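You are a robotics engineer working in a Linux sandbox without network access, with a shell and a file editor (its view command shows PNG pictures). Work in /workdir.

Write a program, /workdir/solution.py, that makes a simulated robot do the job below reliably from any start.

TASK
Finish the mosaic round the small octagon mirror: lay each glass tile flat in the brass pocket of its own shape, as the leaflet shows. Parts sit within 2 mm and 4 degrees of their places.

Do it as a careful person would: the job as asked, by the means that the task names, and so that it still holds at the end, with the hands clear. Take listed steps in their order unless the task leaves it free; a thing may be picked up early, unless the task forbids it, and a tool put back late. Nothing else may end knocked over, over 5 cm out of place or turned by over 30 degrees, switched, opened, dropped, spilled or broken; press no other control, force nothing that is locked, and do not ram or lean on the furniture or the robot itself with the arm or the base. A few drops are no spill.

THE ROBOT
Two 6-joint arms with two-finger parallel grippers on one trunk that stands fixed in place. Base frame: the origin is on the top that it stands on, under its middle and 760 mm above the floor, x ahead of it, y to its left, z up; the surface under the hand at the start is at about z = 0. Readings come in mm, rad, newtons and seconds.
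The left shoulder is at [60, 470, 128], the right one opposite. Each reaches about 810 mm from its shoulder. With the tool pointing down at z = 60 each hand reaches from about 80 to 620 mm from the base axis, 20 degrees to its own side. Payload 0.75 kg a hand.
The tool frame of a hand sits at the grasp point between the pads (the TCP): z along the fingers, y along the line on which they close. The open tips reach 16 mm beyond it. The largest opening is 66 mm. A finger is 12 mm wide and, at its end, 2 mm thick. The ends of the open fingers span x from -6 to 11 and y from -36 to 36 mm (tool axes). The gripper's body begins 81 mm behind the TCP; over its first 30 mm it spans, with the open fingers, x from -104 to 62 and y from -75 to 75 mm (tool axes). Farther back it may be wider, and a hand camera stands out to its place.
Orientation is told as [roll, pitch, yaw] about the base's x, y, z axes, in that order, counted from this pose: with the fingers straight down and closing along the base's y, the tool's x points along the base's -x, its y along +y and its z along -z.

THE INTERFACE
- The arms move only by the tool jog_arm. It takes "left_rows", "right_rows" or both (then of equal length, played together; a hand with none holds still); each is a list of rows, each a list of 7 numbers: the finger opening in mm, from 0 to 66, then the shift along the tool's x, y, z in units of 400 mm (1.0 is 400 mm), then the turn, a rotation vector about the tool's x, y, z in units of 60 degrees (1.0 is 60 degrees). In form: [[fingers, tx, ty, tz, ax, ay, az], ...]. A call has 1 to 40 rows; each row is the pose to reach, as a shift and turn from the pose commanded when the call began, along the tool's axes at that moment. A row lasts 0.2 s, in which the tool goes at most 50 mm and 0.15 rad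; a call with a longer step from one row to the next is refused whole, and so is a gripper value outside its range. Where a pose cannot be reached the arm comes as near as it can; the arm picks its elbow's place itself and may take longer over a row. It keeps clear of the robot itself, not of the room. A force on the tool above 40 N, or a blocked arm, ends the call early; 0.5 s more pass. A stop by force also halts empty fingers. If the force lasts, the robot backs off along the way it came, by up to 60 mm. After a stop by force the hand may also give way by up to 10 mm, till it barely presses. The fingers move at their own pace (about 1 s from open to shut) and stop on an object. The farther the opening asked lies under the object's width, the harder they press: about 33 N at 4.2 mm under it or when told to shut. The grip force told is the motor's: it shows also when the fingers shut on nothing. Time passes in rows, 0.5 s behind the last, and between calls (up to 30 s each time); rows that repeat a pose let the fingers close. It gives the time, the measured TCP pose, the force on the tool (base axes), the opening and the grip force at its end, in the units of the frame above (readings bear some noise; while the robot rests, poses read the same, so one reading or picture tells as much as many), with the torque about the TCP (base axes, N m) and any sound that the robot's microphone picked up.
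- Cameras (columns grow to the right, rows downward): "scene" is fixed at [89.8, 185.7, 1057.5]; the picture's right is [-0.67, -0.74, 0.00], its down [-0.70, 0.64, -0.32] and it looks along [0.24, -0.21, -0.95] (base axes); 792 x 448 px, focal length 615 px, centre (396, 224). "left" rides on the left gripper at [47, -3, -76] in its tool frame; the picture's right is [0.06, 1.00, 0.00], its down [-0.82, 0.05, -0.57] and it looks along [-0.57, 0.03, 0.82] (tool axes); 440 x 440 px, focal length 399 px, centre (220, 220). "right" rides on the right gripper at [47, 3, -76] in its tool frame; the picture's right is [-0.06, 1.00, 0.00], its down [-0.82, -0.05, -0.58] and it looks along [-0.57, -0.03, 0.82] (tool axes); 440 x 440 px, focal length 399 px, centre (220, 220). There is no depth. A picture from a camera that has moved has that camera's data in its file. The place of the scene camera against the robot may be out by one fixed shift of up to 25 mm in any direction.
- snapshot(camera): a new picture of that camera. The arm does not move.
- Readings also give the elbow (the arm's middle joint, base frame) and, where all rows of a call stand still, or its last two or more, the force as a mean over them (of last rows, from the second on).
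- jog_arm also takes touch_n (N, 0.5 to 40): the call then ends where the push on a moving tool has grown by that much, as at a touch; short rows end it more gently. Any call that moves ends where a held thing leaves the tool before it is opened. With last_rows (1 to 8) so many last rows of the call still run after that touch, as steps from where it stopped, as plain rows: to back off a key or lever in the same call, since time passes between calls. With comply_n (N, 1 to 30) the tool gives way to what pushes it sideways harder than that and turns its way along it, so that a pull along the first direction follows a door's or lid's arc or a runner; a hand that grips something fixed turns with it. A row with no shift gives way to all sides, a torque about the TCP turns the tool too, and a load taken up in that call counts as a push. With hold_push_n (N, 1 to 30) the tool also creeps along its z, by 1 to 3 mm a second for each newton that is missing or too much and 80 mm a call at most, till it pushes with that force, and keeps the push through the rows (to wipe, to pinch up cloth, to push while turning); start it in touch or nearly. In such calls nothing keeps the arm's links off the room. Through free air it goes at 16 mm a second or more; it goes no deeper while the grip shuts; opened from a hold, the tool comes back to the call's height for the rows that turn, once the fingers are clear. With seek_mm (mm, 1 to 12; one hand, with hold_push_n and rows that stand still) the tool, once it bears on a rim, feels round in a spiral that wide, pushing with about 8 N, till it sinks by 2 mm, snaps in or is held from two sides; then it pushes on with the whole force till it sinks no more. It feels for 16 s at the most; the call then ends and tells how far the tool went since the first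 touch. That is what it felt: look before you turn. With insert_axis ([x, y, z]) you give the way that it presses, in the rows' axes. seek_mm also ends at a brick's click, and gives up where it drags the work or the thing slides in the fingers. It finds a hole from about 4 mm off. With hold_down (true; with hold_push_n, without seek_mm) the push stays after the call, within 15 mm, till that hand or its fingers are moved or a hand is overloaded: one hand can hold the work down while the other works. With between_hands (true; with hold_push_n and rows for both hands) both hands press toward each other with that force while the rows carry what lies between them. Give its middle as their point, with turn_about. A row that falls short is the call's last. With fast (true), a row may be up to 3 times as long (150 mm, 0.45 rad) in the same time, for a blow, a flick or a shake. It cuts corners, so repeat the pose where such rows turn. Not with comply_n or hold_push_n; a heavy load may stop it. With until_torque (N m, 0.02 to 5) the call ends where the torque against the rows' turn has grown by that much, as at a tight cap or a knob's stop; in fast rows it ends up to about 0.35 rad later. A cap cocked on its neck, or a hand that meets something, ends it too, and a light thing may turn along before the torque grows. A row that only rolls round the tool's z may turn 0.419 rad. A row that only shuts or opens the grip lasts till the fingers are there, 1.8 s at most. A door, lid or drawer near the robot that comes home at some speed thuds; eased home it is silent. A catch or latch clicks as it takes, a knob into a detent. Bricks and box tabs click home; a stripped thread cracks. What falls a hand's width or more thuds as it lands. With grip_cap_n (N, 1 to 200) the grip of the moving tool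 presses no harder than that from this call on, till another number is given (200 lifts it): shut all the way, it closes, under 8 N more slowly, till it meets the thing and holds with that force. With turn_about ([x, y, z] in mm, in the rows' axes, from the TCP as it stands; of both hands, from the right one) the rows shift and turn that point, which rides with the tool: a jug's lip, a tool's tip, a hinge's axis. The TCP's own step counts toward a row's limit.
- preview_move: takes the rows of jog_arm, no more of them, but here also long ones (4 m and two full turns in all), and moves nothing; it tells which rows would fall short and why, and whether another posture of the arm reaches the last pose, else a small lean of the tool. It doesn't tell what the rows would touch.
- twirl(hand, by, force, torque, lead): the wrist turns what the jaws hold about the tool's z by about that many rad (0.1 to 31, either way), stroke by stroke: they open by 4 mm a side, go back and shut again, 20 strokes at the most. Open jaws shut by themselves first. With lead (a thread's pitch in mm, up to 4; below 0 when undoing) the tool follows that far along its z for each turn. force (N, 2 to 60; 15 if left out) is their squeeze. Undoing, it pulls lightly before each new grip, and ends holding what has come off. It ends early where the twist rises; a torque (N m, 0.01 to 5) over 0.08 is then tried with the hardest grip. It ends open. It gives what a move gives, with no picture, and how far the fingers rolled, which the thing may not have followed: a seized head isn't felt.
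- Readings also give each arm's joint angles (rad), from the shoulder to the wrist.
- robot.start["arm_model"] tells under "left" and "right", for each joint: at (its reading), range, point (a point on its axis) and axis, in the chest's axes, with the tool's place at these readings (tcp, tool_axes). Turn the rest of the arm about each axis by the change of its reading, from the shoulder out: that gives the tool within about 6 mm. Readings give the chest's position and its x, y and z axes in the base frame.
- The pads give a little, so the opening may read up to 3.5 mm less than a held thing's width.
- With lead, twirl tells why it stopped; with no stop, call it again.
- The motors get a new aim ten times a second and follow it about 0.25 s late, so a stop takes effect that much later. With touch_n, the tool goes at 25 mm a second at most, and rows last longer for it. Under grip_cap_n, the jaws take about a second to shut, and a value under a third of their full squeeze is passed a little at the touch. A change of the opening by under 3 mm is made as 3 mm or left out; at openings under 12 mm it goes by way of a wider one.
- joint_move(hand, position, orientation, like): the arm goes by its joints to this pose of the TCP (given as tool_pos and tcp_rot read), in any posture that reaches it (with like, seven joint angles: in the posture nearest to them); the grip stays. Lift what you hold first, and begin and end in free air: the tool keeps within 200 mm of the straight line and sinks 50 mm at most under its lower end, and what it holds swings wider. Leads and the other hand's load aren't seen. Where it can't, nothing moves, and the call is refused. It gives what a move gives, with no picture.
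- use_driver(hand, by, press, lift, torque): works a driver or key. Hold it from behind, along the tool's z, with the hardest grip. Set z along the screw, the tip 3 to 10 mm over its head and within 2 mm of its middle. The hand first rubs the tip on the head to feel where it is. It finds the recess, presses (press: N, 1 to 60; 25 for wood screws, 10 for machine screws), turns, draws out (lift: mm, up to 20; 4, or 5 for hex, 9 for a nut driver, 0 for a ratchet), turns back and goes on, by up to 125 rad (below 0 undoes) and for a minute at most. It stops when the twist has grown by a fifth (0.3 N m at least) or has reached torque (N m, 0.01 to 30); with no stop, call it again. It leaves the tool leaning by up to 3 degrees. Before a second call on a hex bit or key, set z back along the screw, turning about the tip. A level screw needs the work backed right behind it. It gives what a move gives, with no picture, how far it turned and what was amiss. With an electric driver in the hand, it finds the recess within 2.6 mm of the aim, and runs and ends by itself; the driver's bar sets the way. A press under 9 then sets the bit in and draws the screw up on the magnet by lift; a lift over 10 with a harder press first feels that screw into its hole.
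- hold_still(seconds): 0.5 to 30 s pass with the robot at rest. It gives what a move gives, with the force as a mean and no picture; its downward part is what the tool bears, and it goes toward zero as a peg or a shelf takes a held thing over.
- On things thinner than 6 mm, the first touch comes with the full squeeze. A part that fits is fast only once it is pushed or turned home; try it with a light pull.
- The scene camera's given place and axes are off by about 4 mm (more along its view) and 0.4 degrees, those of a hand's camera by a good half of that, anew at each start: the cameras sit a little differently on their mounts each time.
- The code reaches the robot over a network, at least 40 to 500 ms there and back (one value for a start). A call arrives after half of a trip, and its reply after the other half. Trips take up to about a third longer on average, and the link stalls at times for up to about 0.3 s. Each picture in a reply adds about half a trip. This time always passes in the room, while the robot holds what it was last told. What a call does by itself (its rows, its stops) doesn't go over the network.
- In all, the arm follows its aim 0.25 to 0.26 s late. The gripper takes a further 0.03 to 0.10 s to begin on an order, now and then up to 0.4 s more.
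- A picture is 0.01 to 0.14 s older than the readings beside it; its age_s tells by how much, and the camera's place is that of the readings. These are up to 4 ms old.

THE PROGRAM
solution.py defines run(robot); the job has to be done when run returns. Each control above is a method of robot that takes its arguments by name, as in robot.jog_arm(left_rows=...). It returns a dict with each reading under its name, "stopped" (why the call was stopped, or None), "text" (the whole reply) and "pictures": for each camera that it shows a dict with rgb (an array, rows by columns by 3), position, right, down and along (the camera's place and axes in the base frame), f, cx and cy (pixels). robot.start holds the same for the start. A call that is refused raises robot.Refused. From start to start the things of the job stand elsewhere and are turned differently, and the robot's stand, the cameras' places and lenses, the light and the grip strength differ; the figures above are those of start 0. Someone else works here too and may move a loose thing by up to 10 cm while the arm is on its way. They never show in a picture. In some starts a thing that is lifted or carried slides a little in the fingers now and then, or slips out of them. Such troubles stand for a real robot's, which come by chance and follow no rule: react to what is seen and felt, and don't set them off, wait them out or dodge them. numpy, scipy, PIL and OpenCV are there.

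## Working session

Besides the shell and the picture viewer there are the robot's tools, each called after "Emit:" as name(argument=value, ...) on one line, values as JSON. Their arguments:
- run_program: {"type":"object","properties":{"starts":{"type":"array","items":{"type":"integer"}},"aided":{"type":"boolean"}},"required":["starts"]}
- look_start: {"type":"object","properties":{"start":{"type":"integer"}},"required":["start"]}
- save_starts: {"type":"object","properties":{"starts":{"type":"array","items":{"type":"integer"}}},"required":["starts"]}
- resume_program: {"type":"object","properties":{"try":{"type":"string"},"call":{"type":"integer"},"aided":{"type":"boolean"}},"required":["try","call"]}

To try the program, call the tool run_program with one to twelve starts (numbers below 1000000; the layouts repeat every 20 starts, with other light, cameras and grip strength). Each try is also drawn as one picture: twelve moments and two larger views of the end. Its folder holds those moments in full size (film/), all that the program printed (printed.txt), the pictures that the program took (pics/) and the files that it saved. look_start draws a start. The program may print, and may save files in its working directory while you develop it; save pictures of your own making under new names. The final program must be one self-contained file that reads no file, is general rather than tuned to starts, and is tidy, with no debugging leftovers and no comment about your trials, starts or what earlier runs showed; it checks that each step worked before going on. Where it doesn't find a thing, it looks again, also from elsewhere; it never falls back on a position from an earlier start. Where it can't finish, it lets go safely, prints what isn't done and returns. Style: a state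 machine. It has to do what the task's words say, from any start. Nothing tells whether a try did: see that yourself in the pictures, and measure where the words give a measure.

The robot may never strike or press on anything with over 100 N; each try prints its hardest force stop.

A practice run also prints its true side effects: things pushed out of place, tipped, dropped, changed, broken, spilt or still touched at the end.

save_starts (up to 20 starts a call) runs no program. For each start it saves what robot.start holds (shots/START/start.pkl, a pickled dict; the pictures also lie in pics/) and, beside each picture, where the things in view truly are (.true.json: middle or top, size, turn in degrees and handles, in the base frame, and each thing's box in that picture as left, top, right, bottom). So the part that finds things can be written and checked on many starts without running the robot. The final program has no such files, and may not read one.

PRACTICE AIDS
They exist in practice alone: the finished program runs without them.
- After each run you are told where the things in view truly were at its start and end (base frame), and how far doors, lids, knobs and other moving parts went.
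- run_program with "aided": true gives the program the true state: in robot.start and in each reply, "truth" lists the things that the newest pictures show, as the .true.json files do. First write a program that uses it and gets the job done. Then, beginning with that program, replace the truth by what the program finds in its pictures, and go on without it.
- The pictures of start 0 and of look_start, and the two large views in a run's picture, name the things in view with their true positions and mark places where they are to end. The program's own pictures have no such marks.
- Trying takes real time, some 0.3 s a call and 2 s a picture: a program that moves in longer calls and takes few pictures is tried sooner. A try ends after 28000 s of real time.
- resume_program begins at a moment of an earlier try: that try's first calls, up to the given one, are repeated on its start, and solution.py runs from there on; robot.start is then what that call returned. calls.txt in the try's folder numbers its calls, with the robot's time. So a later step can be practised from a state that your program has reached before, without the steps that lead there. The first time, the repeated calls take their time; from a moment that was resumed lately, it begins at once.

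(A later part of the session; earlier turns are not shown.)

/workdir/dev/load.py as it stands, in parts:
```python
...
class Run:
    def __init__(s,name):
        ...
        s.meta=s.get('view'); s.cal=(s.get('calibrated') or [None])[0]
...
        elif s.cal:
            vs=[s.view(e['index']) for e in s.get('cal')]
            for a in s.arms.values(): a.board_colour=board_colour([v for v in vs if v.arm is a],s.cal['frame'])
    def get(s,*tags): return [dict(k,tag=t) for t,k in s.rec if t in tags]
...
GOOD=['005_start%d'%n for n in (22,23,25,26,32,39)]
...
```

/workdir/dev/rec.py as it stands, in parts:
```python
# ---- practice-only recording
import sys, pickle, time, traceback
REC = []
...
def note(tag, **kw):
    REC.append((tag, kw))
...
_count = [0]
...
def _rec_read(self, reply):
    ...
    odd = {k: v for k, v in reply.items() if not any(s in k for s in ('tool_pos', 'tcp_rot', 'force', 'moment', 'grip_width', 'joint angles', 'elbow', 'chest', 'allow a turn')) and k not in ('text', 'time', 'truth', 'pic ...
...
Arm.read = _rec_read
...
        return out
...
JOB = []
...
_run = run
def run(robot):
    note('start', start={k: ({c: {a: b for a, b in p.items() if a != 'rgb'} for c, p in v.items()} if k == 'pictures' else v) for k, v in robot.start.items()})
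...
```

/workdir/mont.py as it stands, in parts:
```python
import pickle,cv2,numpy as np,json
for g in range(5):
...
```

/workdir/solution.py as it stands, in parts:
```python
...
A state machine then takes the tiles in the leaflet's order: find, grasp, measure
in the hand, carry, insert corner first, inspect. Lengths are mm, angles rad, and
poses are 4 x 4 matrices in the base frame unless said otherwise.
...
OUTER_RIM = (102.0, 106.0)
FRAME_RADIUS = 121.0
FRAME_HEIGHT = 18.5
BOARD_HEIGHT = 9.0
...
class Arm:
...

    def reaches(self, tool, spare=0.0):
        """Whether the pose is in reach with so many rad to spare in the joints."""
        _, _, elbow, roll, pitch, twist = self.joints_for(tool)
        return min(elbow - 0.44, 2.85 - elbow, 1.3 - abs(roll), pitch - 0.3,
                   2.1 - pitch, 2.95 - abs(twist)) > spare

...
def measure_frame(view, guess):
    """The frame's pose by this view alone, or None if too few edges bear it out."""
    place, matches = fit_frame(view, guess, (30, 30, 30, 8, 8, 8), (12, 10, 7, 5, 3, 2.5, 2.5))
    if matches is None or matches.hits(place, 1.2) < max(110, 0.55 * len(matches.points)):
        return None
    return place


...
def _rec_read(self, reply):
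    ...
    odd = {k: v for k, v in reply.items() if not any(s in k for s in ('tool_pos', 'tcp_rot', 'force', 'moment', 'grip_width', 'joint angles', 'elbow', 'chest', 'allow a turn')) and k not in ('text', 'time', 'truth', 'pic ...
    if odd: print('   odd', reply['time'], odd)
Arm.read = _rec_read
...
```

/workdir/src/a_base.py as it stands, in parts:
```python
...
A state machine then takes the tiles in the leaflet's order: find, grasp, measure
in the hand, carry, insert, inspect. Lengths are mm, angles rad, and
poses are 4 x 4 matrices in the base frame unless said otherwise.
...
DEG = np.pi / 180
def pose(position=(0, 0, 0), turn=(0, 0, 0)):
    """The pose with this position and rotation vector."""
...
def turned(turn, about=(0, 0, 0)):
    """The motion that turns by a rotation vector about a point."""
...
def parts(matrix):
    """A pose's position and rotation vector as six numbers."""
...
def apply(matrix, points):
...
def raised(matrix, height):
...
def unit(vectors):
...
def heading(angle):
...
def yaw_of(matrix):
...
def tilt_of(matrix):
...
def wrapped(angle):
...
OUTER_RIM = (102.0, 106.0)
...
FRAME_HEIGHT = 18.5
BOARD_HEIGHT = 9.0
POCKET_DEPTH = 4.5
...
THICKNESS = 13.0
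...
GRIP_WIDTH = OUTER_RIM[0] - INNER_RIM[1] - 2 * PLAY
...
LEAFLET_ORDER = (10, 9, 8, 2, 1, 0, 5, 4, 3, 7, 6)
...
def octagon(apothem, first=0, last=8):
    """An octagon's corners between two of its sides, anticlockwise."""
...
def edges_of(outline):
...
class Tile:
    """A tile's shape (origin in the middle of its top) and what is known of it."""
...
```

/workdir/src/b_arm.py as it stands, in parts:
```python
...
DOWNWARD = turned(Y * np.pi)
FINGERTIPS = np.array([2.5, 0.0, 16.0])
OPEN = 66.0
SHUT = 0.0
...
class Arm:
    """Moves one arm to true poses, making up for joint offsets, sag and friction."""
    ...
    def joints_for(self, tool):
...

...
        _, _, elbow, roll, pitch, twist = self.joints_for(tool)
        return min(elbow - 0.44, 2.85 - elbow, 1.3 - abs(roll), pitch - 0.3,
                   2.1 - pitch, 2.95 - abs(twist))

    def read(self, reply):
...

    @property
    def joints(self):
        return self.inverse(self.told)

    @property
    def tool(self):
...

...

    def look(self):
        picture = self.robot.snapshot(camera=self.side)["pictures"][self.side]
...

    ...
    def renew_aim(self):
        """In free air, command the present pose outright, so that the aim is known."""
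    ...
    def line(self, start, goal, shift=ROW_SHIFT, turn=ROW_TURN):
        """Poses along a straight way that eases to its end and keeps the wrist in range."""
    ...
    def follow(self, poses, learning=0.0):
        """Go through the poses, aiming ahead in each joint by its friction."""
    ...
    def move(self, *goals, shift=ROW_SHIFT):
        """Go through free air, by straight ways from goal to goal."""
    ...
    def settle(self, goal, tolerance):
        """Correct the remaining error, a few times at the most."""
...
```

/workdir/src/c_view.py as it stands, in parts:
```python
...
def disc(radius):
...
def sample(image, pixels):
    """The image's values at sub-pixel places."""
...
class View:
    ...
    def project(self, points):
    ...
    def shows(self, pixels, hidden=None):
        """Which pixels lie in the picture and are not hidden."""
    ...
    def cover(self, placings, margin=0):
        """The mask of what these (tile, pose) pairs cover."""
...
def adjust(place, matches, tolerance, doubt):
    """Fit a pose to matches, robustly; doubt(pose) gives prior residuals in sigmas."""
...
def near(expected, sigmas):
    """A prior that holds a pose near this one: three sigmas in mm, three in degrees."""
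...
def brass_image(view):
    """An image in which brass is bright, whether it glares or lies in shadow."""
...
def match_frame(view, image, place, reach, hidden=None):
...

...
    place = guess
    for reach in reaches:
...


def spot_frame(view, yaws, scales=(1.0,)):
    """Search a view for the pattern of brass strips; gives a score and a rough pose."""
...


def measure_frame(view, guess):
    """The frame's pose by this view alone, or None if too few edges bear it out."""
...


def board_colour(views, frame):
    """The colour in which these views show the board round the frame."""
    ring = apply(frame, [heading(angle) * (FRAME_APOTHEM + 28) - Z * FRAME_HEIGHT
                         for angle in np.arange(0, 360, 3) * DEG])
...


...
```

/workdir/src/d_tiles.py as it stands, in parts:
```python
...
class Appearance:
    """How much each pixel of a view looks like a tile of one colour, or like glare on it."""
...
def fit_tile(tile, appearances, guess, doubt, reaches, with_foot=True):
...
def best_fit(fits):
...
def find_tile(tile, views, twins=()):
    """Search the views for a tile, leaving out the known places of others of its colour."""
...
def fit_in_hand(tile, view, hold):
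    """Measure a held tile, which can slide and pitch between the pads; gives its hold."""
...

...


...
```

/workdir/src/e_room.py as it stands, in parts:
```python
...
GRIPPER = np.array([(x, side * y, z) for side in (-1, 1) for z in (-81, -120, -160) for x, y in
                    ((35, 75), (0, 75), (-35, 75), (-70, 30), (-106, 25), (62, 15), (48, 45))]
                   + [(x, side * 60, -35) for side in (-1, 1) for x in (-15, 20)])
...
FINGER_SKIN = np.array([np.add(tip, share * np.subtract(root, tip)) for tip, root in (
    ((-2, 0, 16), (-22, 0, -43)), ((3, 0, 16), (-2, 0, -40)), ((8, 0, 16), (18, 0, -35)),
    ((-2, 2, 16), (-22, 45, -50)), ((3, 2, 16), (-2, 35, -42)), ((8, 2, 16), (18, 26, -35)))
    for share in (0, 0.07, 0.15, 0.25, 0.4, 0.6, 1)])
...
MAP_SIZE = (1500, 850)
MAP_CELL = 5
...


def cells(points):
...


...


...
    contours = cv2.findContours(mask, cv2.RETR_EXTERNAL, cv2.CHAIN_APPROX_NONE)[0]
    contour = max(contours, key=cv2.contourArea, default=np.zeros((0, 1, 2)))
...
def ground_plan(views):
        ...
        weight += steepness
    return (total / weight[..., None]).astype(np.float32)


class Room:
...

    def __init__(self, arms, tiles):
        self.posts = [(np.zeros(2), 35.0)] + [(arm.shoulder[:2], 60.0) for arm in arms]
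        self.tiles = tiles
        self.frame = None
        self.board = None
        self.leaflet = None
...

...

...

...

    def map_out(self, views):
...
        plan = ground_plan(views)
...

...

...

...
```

View /workdir/v/a.png

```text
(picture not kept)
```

```bash
cd /workdir && python - <<'E'
s=open('src/e_room.py').read()
a=s.index('class Room:')
s=s[:a]+'''class Room:
    """Where the frame, the tiles, the board, the leaflet and the robot's posts are."""

    def __init__(self, arms, tiles):
        self.posts = [(np.zeros(2), 35.0)] + [(arm.shoulder[:2], 60.0) for arm in arms]
        self.tiles = tiles
        self.frame = None
        self.board = None
        self.leaflet = None
        self.clutter = np.zeros(MAP_SIZE, np.uint8)

    def set_frame(self, place):
        self.frame = pose([*place[:2, 3], BOARD_HEIGHT + FRAME_HEIGHT], Z * yaw_of(place))
        for tile in self.tiles:
            if tile.seated:
                tile.pose = self.seat(tile)

    def seat(self, tile):
        return self.frame @ tile.seat

    def placings(self, without=None):
        return [(tile, tile.pose) for tile in self.tiles if tile.pose is not None and tile is not without]

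    def map_out(self, views):
        """Tell board, leaflet and bare table apart by colour; false if the board is missing."""
        plan = ground_plan(views)
        _, saturation, value = cv2.split(cv2.cvtColor(plan, cv2.COLOR_RGB2HSV))
        red, green, blue = cv2.split(plan / (value[..., None] + 0.01))
        grey = (abs(red - green) < 0.06) & (saturation < 0.15) & (value > 0.4) & (value < 1.25)
        board = largest_patch(grey, 3)
        if len(board) < 200:
            return False
        self.board = np.c_[cv2.boxPoints(cv2.minAreaRect(board)), np.full(4, BOARD_HEIGHT)]
        wood = (red - green > 0.04) & (green > blue) & (saturation < 0.4) & (value > 0.55)
        other = cv2.medianBlur((~wood & ~grey).astype(np.uint8), 5)
        self.clutter = cv2.fillPoly(cv2.resize(other, MAP_SIZE[::-1]), [cells(self.board)], 0)
        paper = largest_patch((blue - green > 0.05) & (saturation < 0.35) & (value > 1.1), 1)
        if len(paper) > 100:
            back = max(unit(np.diff(edges_of(self.board), axis=1)[:, 0]), key=lambda way: way[0])
            axes = turned(Z * np.arctan2(back[1], back[0]))
            x, y = (paper @ axes[:2, :2]).T
            foot = np.percentile(x, 3) - MAP_CELL / 2
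            span = y[x < foot + 50]
            self.leaflet = (axes @ pose([foot, (span.min() + span.max()) / 2, 0]),
                            np.ptp(span) / 2 + MAP_CELL)
        return True

    def heights(self, without=None):
        """A map of how high the known things stand, with a margin round them."""
        faces = [self.board, apply(self.frame, octagon(FRAME_APOTHEM)),
                 apply(self.frame @ pose(HANGER), octagon(8))]
        for tile, place in self.placings(without):
            faces += np.split(apply(place, tile.corners), 2)
        heights = np.zeros(MAP_SIZE, np.float32)
        for face in sorted(faces, key=lambda face: face[:, 2].max()):
            cv2.fillPoly(heights, [cells(face)], face[:, 2].max())
        return cv2.dilate(heights, disc(2))

    def ceiling(self, without=None):
        """The height above which things can be carried anywhere."""
        tops = [apply(place, tile.top)[:, 2].max() for tile, place in self.placings(without)]
        return max([BOARD_HEIGHT + FRAME_HEIGHT + THICKNESS - POCKET_DEPTH, *tops]) + 13

    def clearance(self, tool):
        """The gap between the gripper's body and the nearest tall thing."""
        points = apply(tool, GRIPPER)
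        gaps = [norm(points[:, :2] - foot, axis=1).min() - radius for foot, radius in self.posts]
        if self.leaflet is not None:
            foot, half_width = self.leaflet
            x, y, z = apply(inv(foot), points).T
            before = z * np.sin(LEAFLET_LEAN) - x * np.cos(LEAFLET_LEAN)
            gaps.append(np.maximum(before, abs(y) - half_width).min())
        return min(gaps)

    def strain(self, arm, tool):
        """How awkward a pose is for an arm; infinite if it is out of the question."""
        spare, gap = arm.spare(tool), self.clearance(tool)
        if spare < 0.02 or gap < 12:
            return np.inf
        return (4 * max(0.4 - spare, 0) + max(40 - gap, 0) / 10
                + 3 * under(self.clutter, apply(tool, GRIPPER)).mean())

    def viewpoint(self, arm, point, distance, yaw=None, pitch=15 * DEG):
        """A free pose of the tool from which its camera sees a point between the fingers."""
        target = apply(arm.mount, unit(np.array([0, -0.12, 1])) * distance)
        twist = arm.joints[5]
        options = []
        for turn, lean, roll in itertools.product(range(0, 360, 15), (-15, 0, 15, 28), (-12, 0, 12)):
            tool = (pose(point, Z * turn * DEG) @ turned(np.array([roll, lean, 0]) * DEG)
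                    @ DOWNWARD @ pose(-target))
            swing = arm.joints_for(tool)[5] - twist if yaw is None else 3 * wrapped(turn * DEG - yaw)
            options.append((0.2 * abs(swing) + abs(lean * DEG - pitch) + abs(roll) * DEG
                            + under(self.clutter, apply(tool, GRIPPER)).mean(), tool))
        for _, tool in sorted(options, key=lambda option: option[0]):
            if arm.spare(tool) > 0.1 and self.clearance(tool) > 30 and tool[2, 3] > 75:
                return tool
        return None

    def route(self, arm, start, goal):
        """Waypoints to a goal, drawn towards open space as far as the way needs."""
        hub = np.array([HOME_AHEAD, 0.55 * arm.shoulder[1], 170])
        needed = min(self.clearance(start) - 3, self.clearance(goal) - 3, 25)
        spare = min(arm.spare(start), arm.spare(goal), 0.05) - 0.05
        for share in (0, 0.25, 0.5, 1):
            stops = [pose(share * (hub - end[:3, 3])) @ end for end in (start, goal) if share] + [goal]
            way = [tool for leg in zip([start] + stops, stops) for tool in arm.line(*leg)]
            if all(self.clearance(tool) > needed and arm.spare(tool) > spare for tool in way):
                break
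        return stops


'''
s=s.replace('''def cells(points):
    """Row and column of points in a map with one cell to the mm."""
    column, row = np.moveaxis((np.asarray(points)[..., :2] - MAP_CORNER).round().astype(int), -1, 0)
    return row.clip(0, MAP_SIZE[0] - 1), column.clip(0, MAP_SIZE[1] - 1)


def largest_patch(mask):
    """The places of the largest connected patch in a coarse map."""
    mask = cv2.morphologyEx(mask.astype(np.uint8), cv2.MORPH_OPEN, disc(1))
''','''def cells(points):
    """Column and row of points in a map with one cell to the mm."""
    places = (points[..., :2] - MAP_CORNER).round()
    return places.clip(0, np.flip(MAP_SIZE) - 1).astype(np.int32)


def under(chart, points):
    """A map's values under these points."""
    column, row = np.moveaxis(cells(points), -1, 0)
    return chart[row, column]


def largest_patch(mask, radius):
    """The outline of the largest patch in a coarse map, without its narrow parts."""
    mask = cv2.morphologyEx(mask.astype(np.uint8), cv2.MORPH_OPEN, disc(radius))
''').replace("return places, (total","return (total").replace("MAP_CELL = 5\n","MAP_CELL = 5\nHOME_AHEAD = 310.0\n")
open('src/e_room.py','w').write(s)

s=open('src/a_base.py').read()
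s=s.replace("FRAME_RADIUS = 121.0\n","FRAME_APOTHEM = 112.0\nHANGER = (120, 0, -6)\n").replace("carry, insert corner first, inspect","carry, insert, inspect")
open('src/a_base.py','w').write(s)

s=open('src/b_arm.py').read()
s=s.replace('''    def reaches(self, tool, spare=0.0):
        """Whether the pose is in reach with so many rad to spare in the joints."""''','''    def spare(self, tool):
        """How many rad the joints have to spare at a pose; below zero it is out of reach."""''').replace("2.95 - abs(twist)) > spare","2.95 - abs(twist))")
open('src/b_arm.py','w').write(s)

s=open('src/c_view.py').read()
s=s.replace("FRAME_RADIUS + 20","FRAME_APOTHEM + 28")
a=s.index('def fit_frame'); b=s.index('def spot_frame')
s=s[:a]+'''def fit_frame(views, guess, sigmas, reaches, placings=()):
    """Fit the brass edges that no tile hides; gives the pose, the hits and the edges in view."""
    layers = [(view, brass_image(view), view.cover(placings, 3)) for view in views]
    place = guess
    for reach in reaches:
        matches = [match for view, image, hidden in layers
                   if (match := match_frame(view, image, place, reach, hidden))]
        if not matches:
            return guess, 0, 0
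        place = adjust(place, matches, reach / 2.5, near(guess, sigmas))
    return place, sum(m.hits(place, 1.2) for m in matches), sum(len(m.points) for m in matches)


'''+s[b:]
s=s.replace('''    place, matches = fit_frame(view, guess, (30, 30, 30, 8, 8, 8), (12, 10, 7, 5, 3, 2.5, 2.5))
    if matches is None or matches.hits(place, 1.2) < max(110, 0.55 * len(matches.points)):
        return None
    return place
''','''    place, hits, edges = fit_frame([view], guess, (30, 30, 30, 8, 8, 8), (12, 10, 7, 5, 3, 2.5, 2.5))
    return place if hits > max(110, 0.55 * edges) else None
''')
open('src/c_view.py','w').write(s)

s=open('src/d_tiles.py').read()
s+='''def fit_in_pocket(tile, views, seat):
    """Measure a tile that lies in or on its pocket."""
    seen = [Appearance(view, tile.colour) for view in views]
    return best_fit(fit_tile(tile, seen, raised(seat, height), near(seat, (3, 3, 3, 4, 4, 3)), reaches, False)
                    for height, reaches in ((0, (4, 3, 2.5)), (2, (12, 8, 5, 3, 2.5))))


def misplacement(tile, place, seat):
    """How far a tile's middle lies beside its seat, and its highest corner above it."""
    return norm((place - seat)[:2, 3]), (apply(place, tile.top) - apply(seat, tile.top))[:, 2].max()


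'''
open('src/d_tiles.py','w').write(s)
E
cat > src/f_plan.py <<'E'
# ---------------------------------------------------------------- planning

GRIP_DEPTH = 6.5
WIDE, NARROW = 58.0, 50.0
HOVER = 24.0


@dataclass
class Grasp:
    """A way to pick a tile up; hold is the tile's pose in the tool's axes."""
    cost: float
    arm: Arm
    tool: np.ndarray
    hold: np.ndarray
    opening: float


def hand_points(tool, opening):
    finger = FINGER_SKIN + Y * opening / 2
    return apply(tool, np.concatenate([finger, finger * (1, -1, 1), GRIPPER]))


def hand_gap(heights, tool, opening):
    """How far the hand stays above what lies under it."""
    points = hand_points(tool, opening)
    return (points[:, 2] - under(heights, points)).min()


def ways_to_hold(tile):
    """Holds by the parallel edges, with costs: upright, deep, central and in view is best."""
    for grip, flip, pitch, depth in itertools.product(
            tile.grips, (0, np.pi), np.arange(-40, 41, 10) * DEG, (GRIP_DEPTH, 4.5)):
        tips = grip @ pose(-Z * (depth - 2.5 * abs(pitch)), Z * flip) @ turned(Y * pitch)
        hold = inv(tips @ DOWNWARD @ pose(-FINGERTIPS))
        yield (5 * abs(pitch) + 2 * (GRIP_DEPTH - depth) + norm(grip[:2, 3]) / 10
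               + apply(hold, tile.top)[:, 0].max() / 30), hold


def laying_cost(room, heights, arm, place, hold):
    """How awkward it is to lay a held tile down at a place."""
    tool = place @ inv(hold)
    cost = max(room.strain(arm, tool), room.strain(arm, raised(tool, HOVER)))
    return cost if cost == np.inf or hand_gap(heights, tool, NARROW) > -1.5 else np.inf


def plan_grasp(room, arms, tile):
    """The best grasp, if possible one with which the tile can go straight into its pocket."""
    heights = room.heights(without=tile)
    options = []
    for arm, (cost, hold) in itertools.product(arms, ways_to_hold(tile)):
        cost += min(laying_cost(room, heights, arm, room.seat(tile), hold), 12)
        for roll in (0, -7 * DEG, 7 * DEG):
            tool = tile.pose @ inv(hold) @ turned(X * roll, FINGERTIPS)
            strain = max(room.strain(arm, tool), room.strain(arm, raised(tool, 45)))
            for opening in (WIDE, NARROW):
                if strain < np.inf and (gap := hand_gap(heights, tool, opening)) > -2.5:
                    options.append(Grasp(cost + strain + 40 * abs(roll) + (WIDE - opening) / 4
                                         + 3 * max(0.5 - gap, 0), arm, tool, hold, opening))
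    return min(options, key=lambda grasp: grasp.cost, default=None)


def plan_relay(room, arms, arm, tile, hold):
    """A free, level place to put a held tile down, from which it can be taken to its pocket."""
    heights = room.heights(without=tile)
    onward = sorted(((cost + laying_cost(room, heights, other, room.seat(tile), way), other, way)
                     for other in arms for cost, way in ways_to_hold(tile)), key=lambda way: way[0])[:4]
    footprint = np.array([heading(angle) * radius for angle in np.arange(0, 360, 15) * DEG
                          for radius in np.linspace(0, norm(tile.top, axis=1).max() + 10, 5)])
    options = []
    for spot in np.array(list(itertools.product(range(90, 500, 15), range(-240, 241, 30), [0]))):
        ground = under(heights, spot + footprint)
        if np.ptp(ground) > 1 or ground.max() > BOARD_HEIGHT or under(room.clutter, spot + footprint).any():
            continue
        for yaw in np.arange(0, 360, 20) * DEG:
            place = pose(spot + Z * (ground.max() + THICKNESS), Z * yaw)
            if (first := laying_cost(room, heights, arm, place, hold)) < np.inf:
                second = min(cost + laying_cost(room, heights, other, place, way) for cost, other, way in onward)
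                options.append((first + min(second, 50), place))
    return min(options, key=lambda option: option[0], default=(None, None))[1]


E
cat > src/g_job.py <<'E'
# ---------------------------------------------------------------- the state machine

# Points of the table that each hand looks at, with y counted towards its own side.
SWEEP = ((480, 440), (480, 290), (480, 140), (470, 0), (320, 0), (150, 0),
         (160, 150), (320, 150), (320, 290), (180, 300), (300, 440))
# Views of the frame for calibration: yaw from the arm's line, distance, pitch.
CALIBRATION = ((-130, 210, 0), (-85, 240, 28), (-40, 200, 0), (0, 260, 15),
               (40, 190, 28), (85, 240, 0), (130, 200, 15))
SURE = 0.7
MAX_SURVEYS = 3
MAX_ATTEMPTS = 9
MAX_REVIEWS = 3


class State(enum.Enum):
    """Each state is carried out by the method of Job that has its name."""
    SURVEY = enum.auto()
    CALIBRATE = enum.auto()
    CHOOSE = enum.auto()
    LOCATE = enum.auto()
    SEARCH = enum.auto()
    GRASP = enum.auto()
    LIFT = enum.auto()
    RELAY = enum.auto()
    ALIGN = enum.auto()
    INSERT = enum.auto()
    INSPECT = enum.auto()
    RECOVER = enum.auto()
    REVIEW = enum.auto()
    FINISH = enum.auto()


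class Job:
    """The job's states. One arm works at a time while the other stays parked."""

    def __init__(self, robot):
        self.arms = [Arm(robot, side) for side in ("left", "right")]
        self.tiles = [Tile(number) for number in LEAFLET_ORDER]
        self.room = Room(self.arms, self.tiles)
        self.arm = self.arms[-1]
        self.tile = None
        self.hold = None
        self.origin = None
        self.views = []
        self.surveys = 0
        self.reviews = 0

    def run(self):
        state = State.SURVEY
        while state is not State.FINISH:
            try:
                state = getattr(self, state.name.lower())()
            except Interrupted as trouble:
                print(f"Stopped in {state.name}: {trouble}")
                state = State.RECOVER
        self.finish()

    # ------------------------------------------------------------ moving and looking

    def lifted(self, tool):
        """This pose, raised till the fingers and their load are above everything."""
        points = hand_points(tool, self.arm.width)
        if self.hold is not None:
            points = np.concatenate([points, apply(tool @ self.hold, self.tile.corners)])
        ceiling = self.room.ceiling(without=None if self.hold is None else self.tile)
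        return raised(tool, max(ceiling - points[:, 2].min(), 0))

    def travel(self, goal):
        """Go up, over and down to a pose."""
        arm = self.arm
        start, end = self.lifted(arm.tool), self.lifted(goal)
        if start[2, 3] > arm.tool[2, 3] + 3:
            arm.move(start, shift=15)
        arm.renew_aim()
        direct = end[2, 3] < goal[2, 3] + 3
        arm.move(*self.room.route(arm, arm.tool, goal if direct else end))
        if not direct:
            arm.move(goal, shift=12)

    def park(self):
        self.travel(pose([HOME_AHEAD, 0.8 * self.arm.shoulder[1], 170]) @ DOWNWARD)

    def use(self, arm):
        if arm is not self.arm:
            self.park()
            self.arm = arm

    def use_nearest(self, point):
        self.use(min(self.arms, key=lambda arm: norm(arm.shoulder - point) - 60 * (arm is self.arm)))

    def let_go(self):
        """Open the fingers a little and draw them up off the tile."""
        self.tile.pose = self.arm.tool @ self.hold
        self.hold = None
        self.arm.grip(NARROW)
        self.arm.move(raised(self.arm.tool, HOVER), shift=10)

    def look_at(self, point, distance, yaw=None, pitch=15 * DEG):
        """A list with a view of the point, or an empty one if the hand cannot get one."""
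        tool = self.room.viewpoint(self.arm, point, distance, yaw, pitch)
        if tool is None:
            return []
        if self.hold is None:
            self.arm.opening = OPEN
        self.travel(tool)
        return [self.arm.look()]

    def look_round(self, point, distance, turns, pitch):
        """Views of a point from several sides, in degrees from the hand's present yaw."""
        self.use_nearest(point)
        yaw = yaw_of(self.arm.tool @ DOWNWARD)
        outward = np.arctan2(*(point - self.arm.shoulder)[1::-1])
        way = 1 if wrapped(outward - yaw) > 0 else -1
        return [view for turn in turns
                for view in self.look_at(point, distance, yaw + way * turn * DEG, pitch * DEG)]

    def sweep(self, distance):
        """Views of the whole work place."""
        views = []
        for arm in self.arms:
            self.use(arm)
            for x, y in SWEEP:
                point = np.array([x, y * np.sign(arm.shoulder[1]), BOARD_HEIGHT + THICKNESS])
                views += self.look_at(point, distance)
        return views

    def spot(self, tile, views):
        """Update a tile's pose from the views; false if they do not show it."""
        twins = [(other, place) for other, place in self.room.placings(without=tile)
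                 if other.colour == tile.colour and other.seated]
        fit = find_tile(tile, views, twins)
        if fit.share > SURE:
            tile.pose = fit.pose
        return fit.share > SURE

    def spot_loose_tiles(self, views):
        for tile in self.tiles:
            if not tile.seated and not self.spot(tile, views):
                tile.pose = None

    def track_frame(self, views):
        """Update the frame's pose from the views; false if they do not bear it out."""
        place, hits, edges = fit_frame(views, self.room.frame, (1.5, 1.5, 0.02, 0.01, 0.01, 0.6),
                                       (10, 6, 3, 2.5), self.room.placings())
        found = hits > max(15, 0.35 * edges)
        if found:
            self.room.set_frame(place)
        return found

    def refind_frame(self):
        """Look for the frame from higher up, after it was not where it had been."""
        last = self.room.frame
        for turn in (0, 90):
            for view in self.look_at(last[:3, 3], 320, yaw_of(self.arm.tool @ DOWNWARD) + turn * DEG):
                if self.hold is not None:
                    self.tile.pose = view.tool @ self.hold
                self.room.set_frame(spot_frame(view, yaw_of(last) + np.arange(-40, 41, 2) * DEG)[1])
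                if self.track_frame([view]):
                    return True
        self.room.set_frame(last)
        return False

    def check_hold(self):
        """Measure the tile in the hand; gives the view, or None if it is not as expected."""
        view = self.arm.look()
        fit = fit_in_hand(self.tile, view, self.hold)
        if fit.share > 0.5:
            self.hold = fit.pose
        self.tile.pose = view.tool @ self.hold
        return view if fit.share > 0.5 and self.arm.grips_tile else None

    def is_seated(self, tile, views):
        """Measure a tile at its pocket, and tell whether it lies flat in it."""
        fit = fit_in_pocket(tile, views, self.room.seat(tile))
        beside, above = misplacement(tile, fit.pose, self.room.seat(tile))
        return fit.share > 0.55 and beside < 1.8 and above < 1.8

    # ------------------------------------------------------------ the states

    def survey(self):
        """Look over the work place and find the frame."""
        self.surveys += 1
        if self.surveys > MAX_SURVEYS:
            print("The mirror could not be found and measured.")
            return State.FINISH
        self.views = self.sweep(280 + 20 * self.surveys)
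        spotted = [(*spot_frame(view, np.arange(0, 360, 3) * DEG), view) for view in self.views]
        for _, guess, view in sorted(spotted, key=lambda entry: -entry[0])[:6]:
            if (place := measure_frame(view, guess)) is not None:
                self.room.set_frame(place)
                return State.CALIBRATE
        return State.SURVEY

    def calibrate(self):
        """Calibrate both arms on the frame, then map the room and the tiles."""
        room, sightings = self.room, []
        yaws = yaw_of(room.frame) + np.arange(-14, 15, 2) * DEG
        for arm in reversed(self.arms):
            self.use(arm)
            outward = np.arctan2(*(room.frame[:3, 3] - arm.shoulder)[1::-1])
            for turn, distance, pitch in CALIBRATION:
                for view in self.look_at(room.frame[:3, 3], distance, outward + turn * DEG, pitch * DEG):
                    place = measure_frame(view, spot_frame(view, yaws, (0.94, 1, 1.06))[1])
                    if place is not None:
                        sightings.append((view, inv(view.camera) @ place))
            if sum(view.arm is arm for view, _ in sightings) < 5:
                return State.SURVEY
        frame, error = calibrate(self.arms, sightings)
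        room.set_frame(frame)
        self.views += [view for view, _ in sightings]
        for view in self.views:
            view.locate()
        for arm in self.arms:
            arm.board_colour = board_colour([view for view in self.views if view.arm is arm], frame)
        if error > 1.0 or not room.map_out(self.views):
            return State.SURVEY
        self.spot_loose_tiles(self.views[:-len(sightings)])
        return State.CHOOSE

    def choose(self):
        """Take the first tile in the leaflet's order that is still to be laid."""
        for self.tile in self.tiles:
            if not self.tile.seated and self.tile.attempts < MAX_ATTEMPTS:
                self.tile.attempts += 1
                return State.SEARCH if self.tile.pose is None else State.LOCATE
        return State.REVIEW

    def locate(self):
        """Measure the tile from two sides, or else look for it round its last place."""
        tile = self.tile
        point = np.r_[tile.pose[:2, 3], min(tile.pose[2, 3], BOARD_HEIGHT + FRAME_HEIGHT + THICKNESS)]
        if self.spot(tile, self.look_round(point, 210, (0, 80), 5)):
            beside, above = misplacement(tile, tile.pose, self.room.seat(tile))
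            return State.INSPECT if beside < 1.8 and above < 1.5 else State.GRASP
        if self.spot(tile, self.look_round(point, 330, (0, 70, 140), 22)):
            return State.CHOOSE
        return State.SEARCH

    def search(self):
        """Look over the whole work place for a tile that is missing."""
        self.spot_loose_tiles(self.sweep(250 + 10 * self.tile.attempts))
        if self.tile.pose is None:
            self.tile.attempts += 3
        return State.CHOOSE

    def grasp(self):
        """Go over the tile, see that it is still there, and close the fingers on it."""
        tile = self.tile
        plan = plan_grasp(self.room, self.arms, tile)
        if plan is None:
            tile.attempts += 3
            return State.CHOOSE
        self.use(plan.arm)
        arm, above = self.arm, pose(tile.pose[:3, 2] * 18)
        arm.opening = plan.opening
        self.travel(above @ plan.tool)
        fit = fit_tile(tile, [Appearance(arm.look(), tile.colour)], tile.pose,
                       near(tile.pose, (2, 2, 0.3, 0.3, 0.3, 2)), (14, 8, 4, 3, 2.5))
        if fit.share < 0.55:
            return State.CHOOSE
        tool = fit.pose @ inv(tile.pose) @ plan.tool
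        tile.pose = self.origin = fit.pose
        arm.settle(above @ tool, 2.0)
        arm.move(tool, shift=8)
        arm.settle(tool, 1.2)
        miss = (inv(arm.tool) @ tool)[:3, 3]
        if norm(miss) < 3.5:
            arm.grip(SHUT)
        if not arm.grips_tile:
            return State.RECOVER
        self.hold = pose(miss * (1, 0, 1)) @ plan.hold
        return State.LIFT

    def lift(self):
        """Lift the tile, measure it in the hand, and see whether this hand can lay it."""
        self.arm.move(self.lifted(self.arm.tool), shift=12)
        seat, heights = self.room.seat(self.tile), self.room.heights(without=self.tile)
        if (self.check_hold() and self.tile.attempts <= MAX_ATTEMPTS
                and laying_cost(self.room, heights, self.arm, seat, self.hold) < np.inf):
            return State.ALIGN
        return State.RELAY if self.arm.grips_tile else State.RECOVER

    def relay(self):
        """Put the tile down where it can be taken again with the other hand or another grip."""
        place = plan_relay(self.room, self.arms, self.arm, self.tile, self.hold)
        place = self.origin if place is None else place
        self.travel(self.lifted(place @ inv(self.hold)))
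        self.check_hold()
        self.arm.move(place @ inv(self.hold), shift=7)
        self.let_go()
        return State.CHOOSE

    def align(self):
        """Carry the tile over its pocket, measuring tile and frame on the way down."""
        self.travel(raised(self.room.seat(self.tile) @ inv(self.hold), HOVER))
        view = self.check_hold()
        if view is None:
            return State.RECOVER
        if not self.track_frame([view]):
            self.tile.attempts += 1
            return State.LIFT if self.refind_frame() else State.RELAY
        self.arm.move(raised(self.room.seat(self.tile) @ inv(self.hold), POCKET_DEPTH + 4), shift=7)
        self.check_hold()
        return State.INSERT

    def insert(self):
        """Lower the tile into its pocket, circling lightly if it comes to rest on the rim."""
        arm, seat = self.arm, self.room.seat(self.tile)
        goal = raised(seat @ inv(self.hold), -0.7)
        entry = raised(goal, POCKET_DEPTH + 2.7)
        arm.settle(entry, 0.6)
        arm.follow(arm.line(entry, goal, 2))
        for radius in (1.3, 2.2):
            self.check_hold()
            if misplacement(self.tile, self.tile.pose, seat)[1] < 1.8:
                break
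            arm.follow([pose(heading(angle) * radius) @ goal for angle in np.arange(0, 451, 30) * DEG] + [goal])
        self.let_go()
        return State.INSPECT

    def inspect(self):
        """See from three sides whether the tile lies flat in its pocket."""
        tile = self.tile
        views = self.look_round(self.room.seat(tile)[:3, 3], 170, (0, 75, 150), 0)
        tile.seated = (self.track_frame(views) or self.refind_frame()) and self.is_seated(tile, views)
        tile.pose = self.room.seat(tile)
        return State.CHOOSE

    def recover(self):
        """After a stop or a failed grip, go on with the tile or let go and look for it anew."""
        arm = self.arm
        if self.tile is None:
            return State.SURVEY
        self.tile.attempts += 1
        if self.tile.attempts > 2 * MAX_ATTEMPTS:
            return State.FINISH
        if self.hold is not None:
            arm.grip(SHUT)
            if arm.grips_tile:
                return State.LIFT
            self.tile.pose, self.hold = arm.tool @ self.hold, None
        else:
            arm.grip(max(arm.opening, NARROW))
        arm.move(self.lifted(raised(arm.tool, HOVER)), shift=10)
        return State.CHOOSE

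    def review(self):
        """Look at the whole mosaic again, and go back to any tile that is out of place."""
        self.reviews += 1
        views = self.look_round(self.room.frame[:3, 3], 290, (0, 50, 100, 150), 5)
        if not self.track_frame(views):
            self.refind_frame()
        loose = [tile for tile in self.tiles if tile.seated and not self.is_seated(tile, views)]
        for tile in loose:
            tile.seated = False
        return State.CHOOSE if loose and self.reviews < MAX_REVIEWS else State.FINISH

    def finish(self):
        """Put down what is held, park the hands and tell how it went."""
        try:
            if self.hold is not None:
                self.relay()
            self.park()
        except Interrupted as trouble:
            print(f"The {self.arm.side} hand could not be parked: {trouble}")
        missing = [tile.name for tile in self.tiles if not tile.seated]
        print(f"Not laid: {', '.join(missing)}." if missing else "All tiles lie in their pockets.")


def run(robot):
    Job(robot).run()
E
python - <<'E'
s=open('/workdir/src/b_arm.py').read()
s=s.replace('''    def look(self):''','''    @property
    def grips_tile(self):
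        return self.opening == SHUT and abs(self.width - GRIP_WIDTH) < 4

    def look(self):''')
open('/workdir/src/b_arm.py','w').write(s)
s=open('/workdir/src/c_view.py').read()
s=s.replace("    return np.median(np.concatenate([sample(view.rgb, view.project(ring))[view.shows(view.project(ring))]\n                                     for view in views]), axis=0)","    colours = [sample(view.rgb, view.project(ring))[view.shows(view.project(ring))] for view in views]\n    return np.median(np.concatenate(colours), axis=0)")
open('/workdir/src/c_view.py','w').write(s)
s=open('/workdir/dev/rec.py').read()
s=s.replace("if odd: print('   odd', reply['time'], odd)","if odd: log('   odd', reply['time'], odd)")
s=s.replace("def note(tag","""LOG = open('log.txt', 'w')
np.set_printoptions(precision=1, suppress=True, linewidth=200)
def log(*a):
    print(*[round(float(x), 2) if isinstance(x, (float, np.floating)) else x for x in a], file=LOG, flush=True)
def pd(M): return None if M is None else parts(M) / [1, 1, 1, DEG, DEG, DEG]
def note(tag""")
s=s.replace("_run = run\n",'''def _truth(tile, views):
    for v in views[::-1]:
        for t in v.truth or []:
            if t['name'].startswith(tile.colour + ' glass') and abs(np.array(t['size'][:2]) - np.ptp(tile.top, axis=0)[1::-1]).max() < 1.5:
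                return t['centre'], t['yaw'], t['tilt']
def _wrap_state(name):
    f = getattr(Job, name)
    def g(self):
        log(name.upper(), self.tile and self.tile.number, self.arm.side, 't', self.arm.time, 'v', _count[0])
        out = f(self)
        if name == 'calibrate':
            note('calibrated', frame=self.room.frame, arms={a.side: (a.offsets, a.mount, a.footing) for a in self.arms}, colours={a.side: a.board_colour for a in self.arms})
            log('  frame', pd(self.room.frame), 'board', None if self.room.board is None else self.room.board[:, :2].ravel(), 'leaflet', self.room.leaflet and (pd(self.room.leaflet[0]), float(self.room.leaflet[1])))
        return out
    setattr(Job, name, g)
for _s in State: _wrap_state(_s.name.lower())
def _wrap(name, after):
    f = globals()[name]
    def g(*a, **k):
        out = f(*a, **k); after(out, *a, **k); return out
    globals()[name] = g
def _a(out, tile, views, *rest):
    log('  find', tile.number, out.share, pd(out.pose), _truth(tile, views)); note('find', k=tile.number, views=[v.index for v in views], pose=out.pose, share=out.share, prior=tile.pose)
_wrap('find_tile', _a)
def _a(out, tile, view, hold):
    log('  hand', out.share, pd(pose(-FINGERTIPS) @ out.pose @ inv(hold) @ pose(FINGERTIPS)), 'w', view.width, 'F', view.arm.force, 'off', pd(inv(JOB[0].room.seat(tile)) @ view.tool @ out.pose))
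    note('hand', k=tile.number, index=view.index, hold=hold, pose=out.pose, share=out.share)
_wrap('fit_in_hand', _a)
def _a(out, tile, views, seat):
    log('  pocket', tile.number, out.share, pd(inv(seat) @ out.pose), np.array(misplacement(tile, out.pose, seat)), _truth(tile, views))
    note('pocket', k=tile.number, views=[v.index for v in views], seat=seat, pose=out.pose, share=out.share, truth=_truth(tile, views))
_wrap('fit_in_pocket', _a)
def _a(out, views, guess, sigmas, reaches, placings=()):
    if sigmas[0] < 10:
        log('  frame', pd(inv(guess) @ out[0])[[0, 1, 5]], int(out[1]), out[2]); note('frame', views=[v.index for v in views], guess=guess, out=out, placings=[(t.number, p) for t, p in placings])
_wrap('fit_frame', _a)
_wrap('plan_grasp', lambda g, *a: log('  plan', *((g.cost, g.arm.side, pd(g.tool @ DOWNWARD), 'pitch', tilt_of(g.hold) / DEG, g.opening) if g else [None])))
_wrap('plan_relay', lambda p, *a: log('  relay', pd(p)))
_wrap('calibrate', lambda o, arms, s: log('  cal', o[1], len(s)))
_wrap('fit_tile', lambda o, tile, seen, guess, *a: sys._getframe(2).f_code.co_name == 'grasp' and log('  there', o.share, pd(inv(guess) @ o.pose)))
JOB = []
_init = Job.__init__
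def _job_init(self, robot): JOB.append(self); _init(self, robot)
Job.__init__ = _job_init
_run = run
''').replace("import pickle,","import sys, pickle,")
open('/workdir/dev/rec.py','w').write(s)
s=open('/workdir/dev/load.py').read()
s=s.replace("        if s.cal:\n","        if s.cal and 'colours' in s.cal:\n            for a in s.arms.values(): a.board_colour=s.cal['colours'][a.side]\n        elif s.cal:\n")
open('/workdir/dev/load.py','w').write(s)
E
cat > dev/t17.py <<'E'
from load import *
import time
for n in GOOD:
    r=Run(n); vs=[r.view(e['index']) for e in r.get('survey')]; arms=list(r.arms.values()); tiles=[Tile(k) for k in range(11)]
    room=Room(arms,tiles); room.set_frame(r.cal['frame']); print(room.map_out(vs+[r.view(e['index']) for e in r.get('cal')]),room.board[:,:2].ravel().round(),pd(room.leaflet[0]),room.leaflet[1])
    if n[-2:] not in ('39','32'): continue
    for t in tiles:
        f=find_tile(t,vs); t.pose=f.pose if f.share>.7 else None; t.sh=f.share
    for t in tiles:
        if t.pose is None: print(t.number,'lost',t.sh); continue
        t0=time.time(); g=plan_grasp(room,arms,t); t1=time.time()
        rel=pd(plan_relay(room,arms,g.arm,t,g.hold)) if g and g.cost>12 else ''
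        print(t.number,'%.2f'%t.sh,t.pose[:3,3].round(),g and '%.1f %s %d %d'%(g.cost,g.arm.side,tilt_of(g.hold)/DEG+.5,g.opening),rel,'%.1f %.1f'%(t1-t0,time.time()-t1))
E
cd dev; python t17.py
```

```text
True [ 172. -427.  511. -430.  516.  427.  178.  429.] [529.51   0.1    0.     0.     0.    -0.36] 212.54258127774455
True [ 177.  427.  177. -428.  517. -428.  517.  427.] [530.  15.   0.   0.   0.   0.] 122.5
True [ 170. -531.  509. -538.  525.  322.  186.  328.] [ 525.23 -287.28    0.      0.      0.     -1.04] 34.9950425603117
True [ 162. -362.  502. -362.  502.  498.  162.  498.] [535.   17.5   0.    0.    0.    0. ] 180.0
True [ 182. -431.  521. -433.  527.  427.  188.  429.] [534.98 -54.92   0.     0.     0.    -0.37] 47.499104006352304
0 0.97 [440. 332.  22.] 1.8 left 0 58  0.1 0.0
1 0.86 [ 158. -129.   19.] 8.9 left 0 58  0.1 0.0
2 0.96 [505.  40.  23.] 2.6 left 20 58  0.1 0.0
3 0.86 [316. 197.  23.] 1.6 left 0 58  0.1 0.0
4 lost 0.5181157963407123
5 0.86 [368. 279.  23.] 1.0 left 0 58  0.1 0.0
6 0.97 [ 486. -102.   22.] 3.7 right 0 58  0.1 0.0
7 0.90 [213. 229.  23.] 4.2 left 10 58  0.2 0.0
8 0.98 [ 413. -203.   22.] 1.5 right 0 58  0.1 0.0
9 0.93 [346. 370.  23.] 13.2 left 0 58 [135.  90.  13.   0.   0. 120.] 0.1 1.4
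10 0.95 [ 264. -387.   21.] 2.4 right 10 58  0.1 0.0Traceback (most recent call last):
  File "/workdir/dev/t17.py", line 5, in <module>
    room=Room(arms,tiles); room.set_frame(r.cal['frame']); print(room.map_out(vs+[r.view(e['index']) for e in r.get('cal')]),room.board[:,:2].ravel().round(),pd(room.leaflet[0]),room.leaflet[1])
                                                                                                                                                                 ~~~~~~~~~~~~^^^
TypeError: 'NoneType' object is not subscriptable
```

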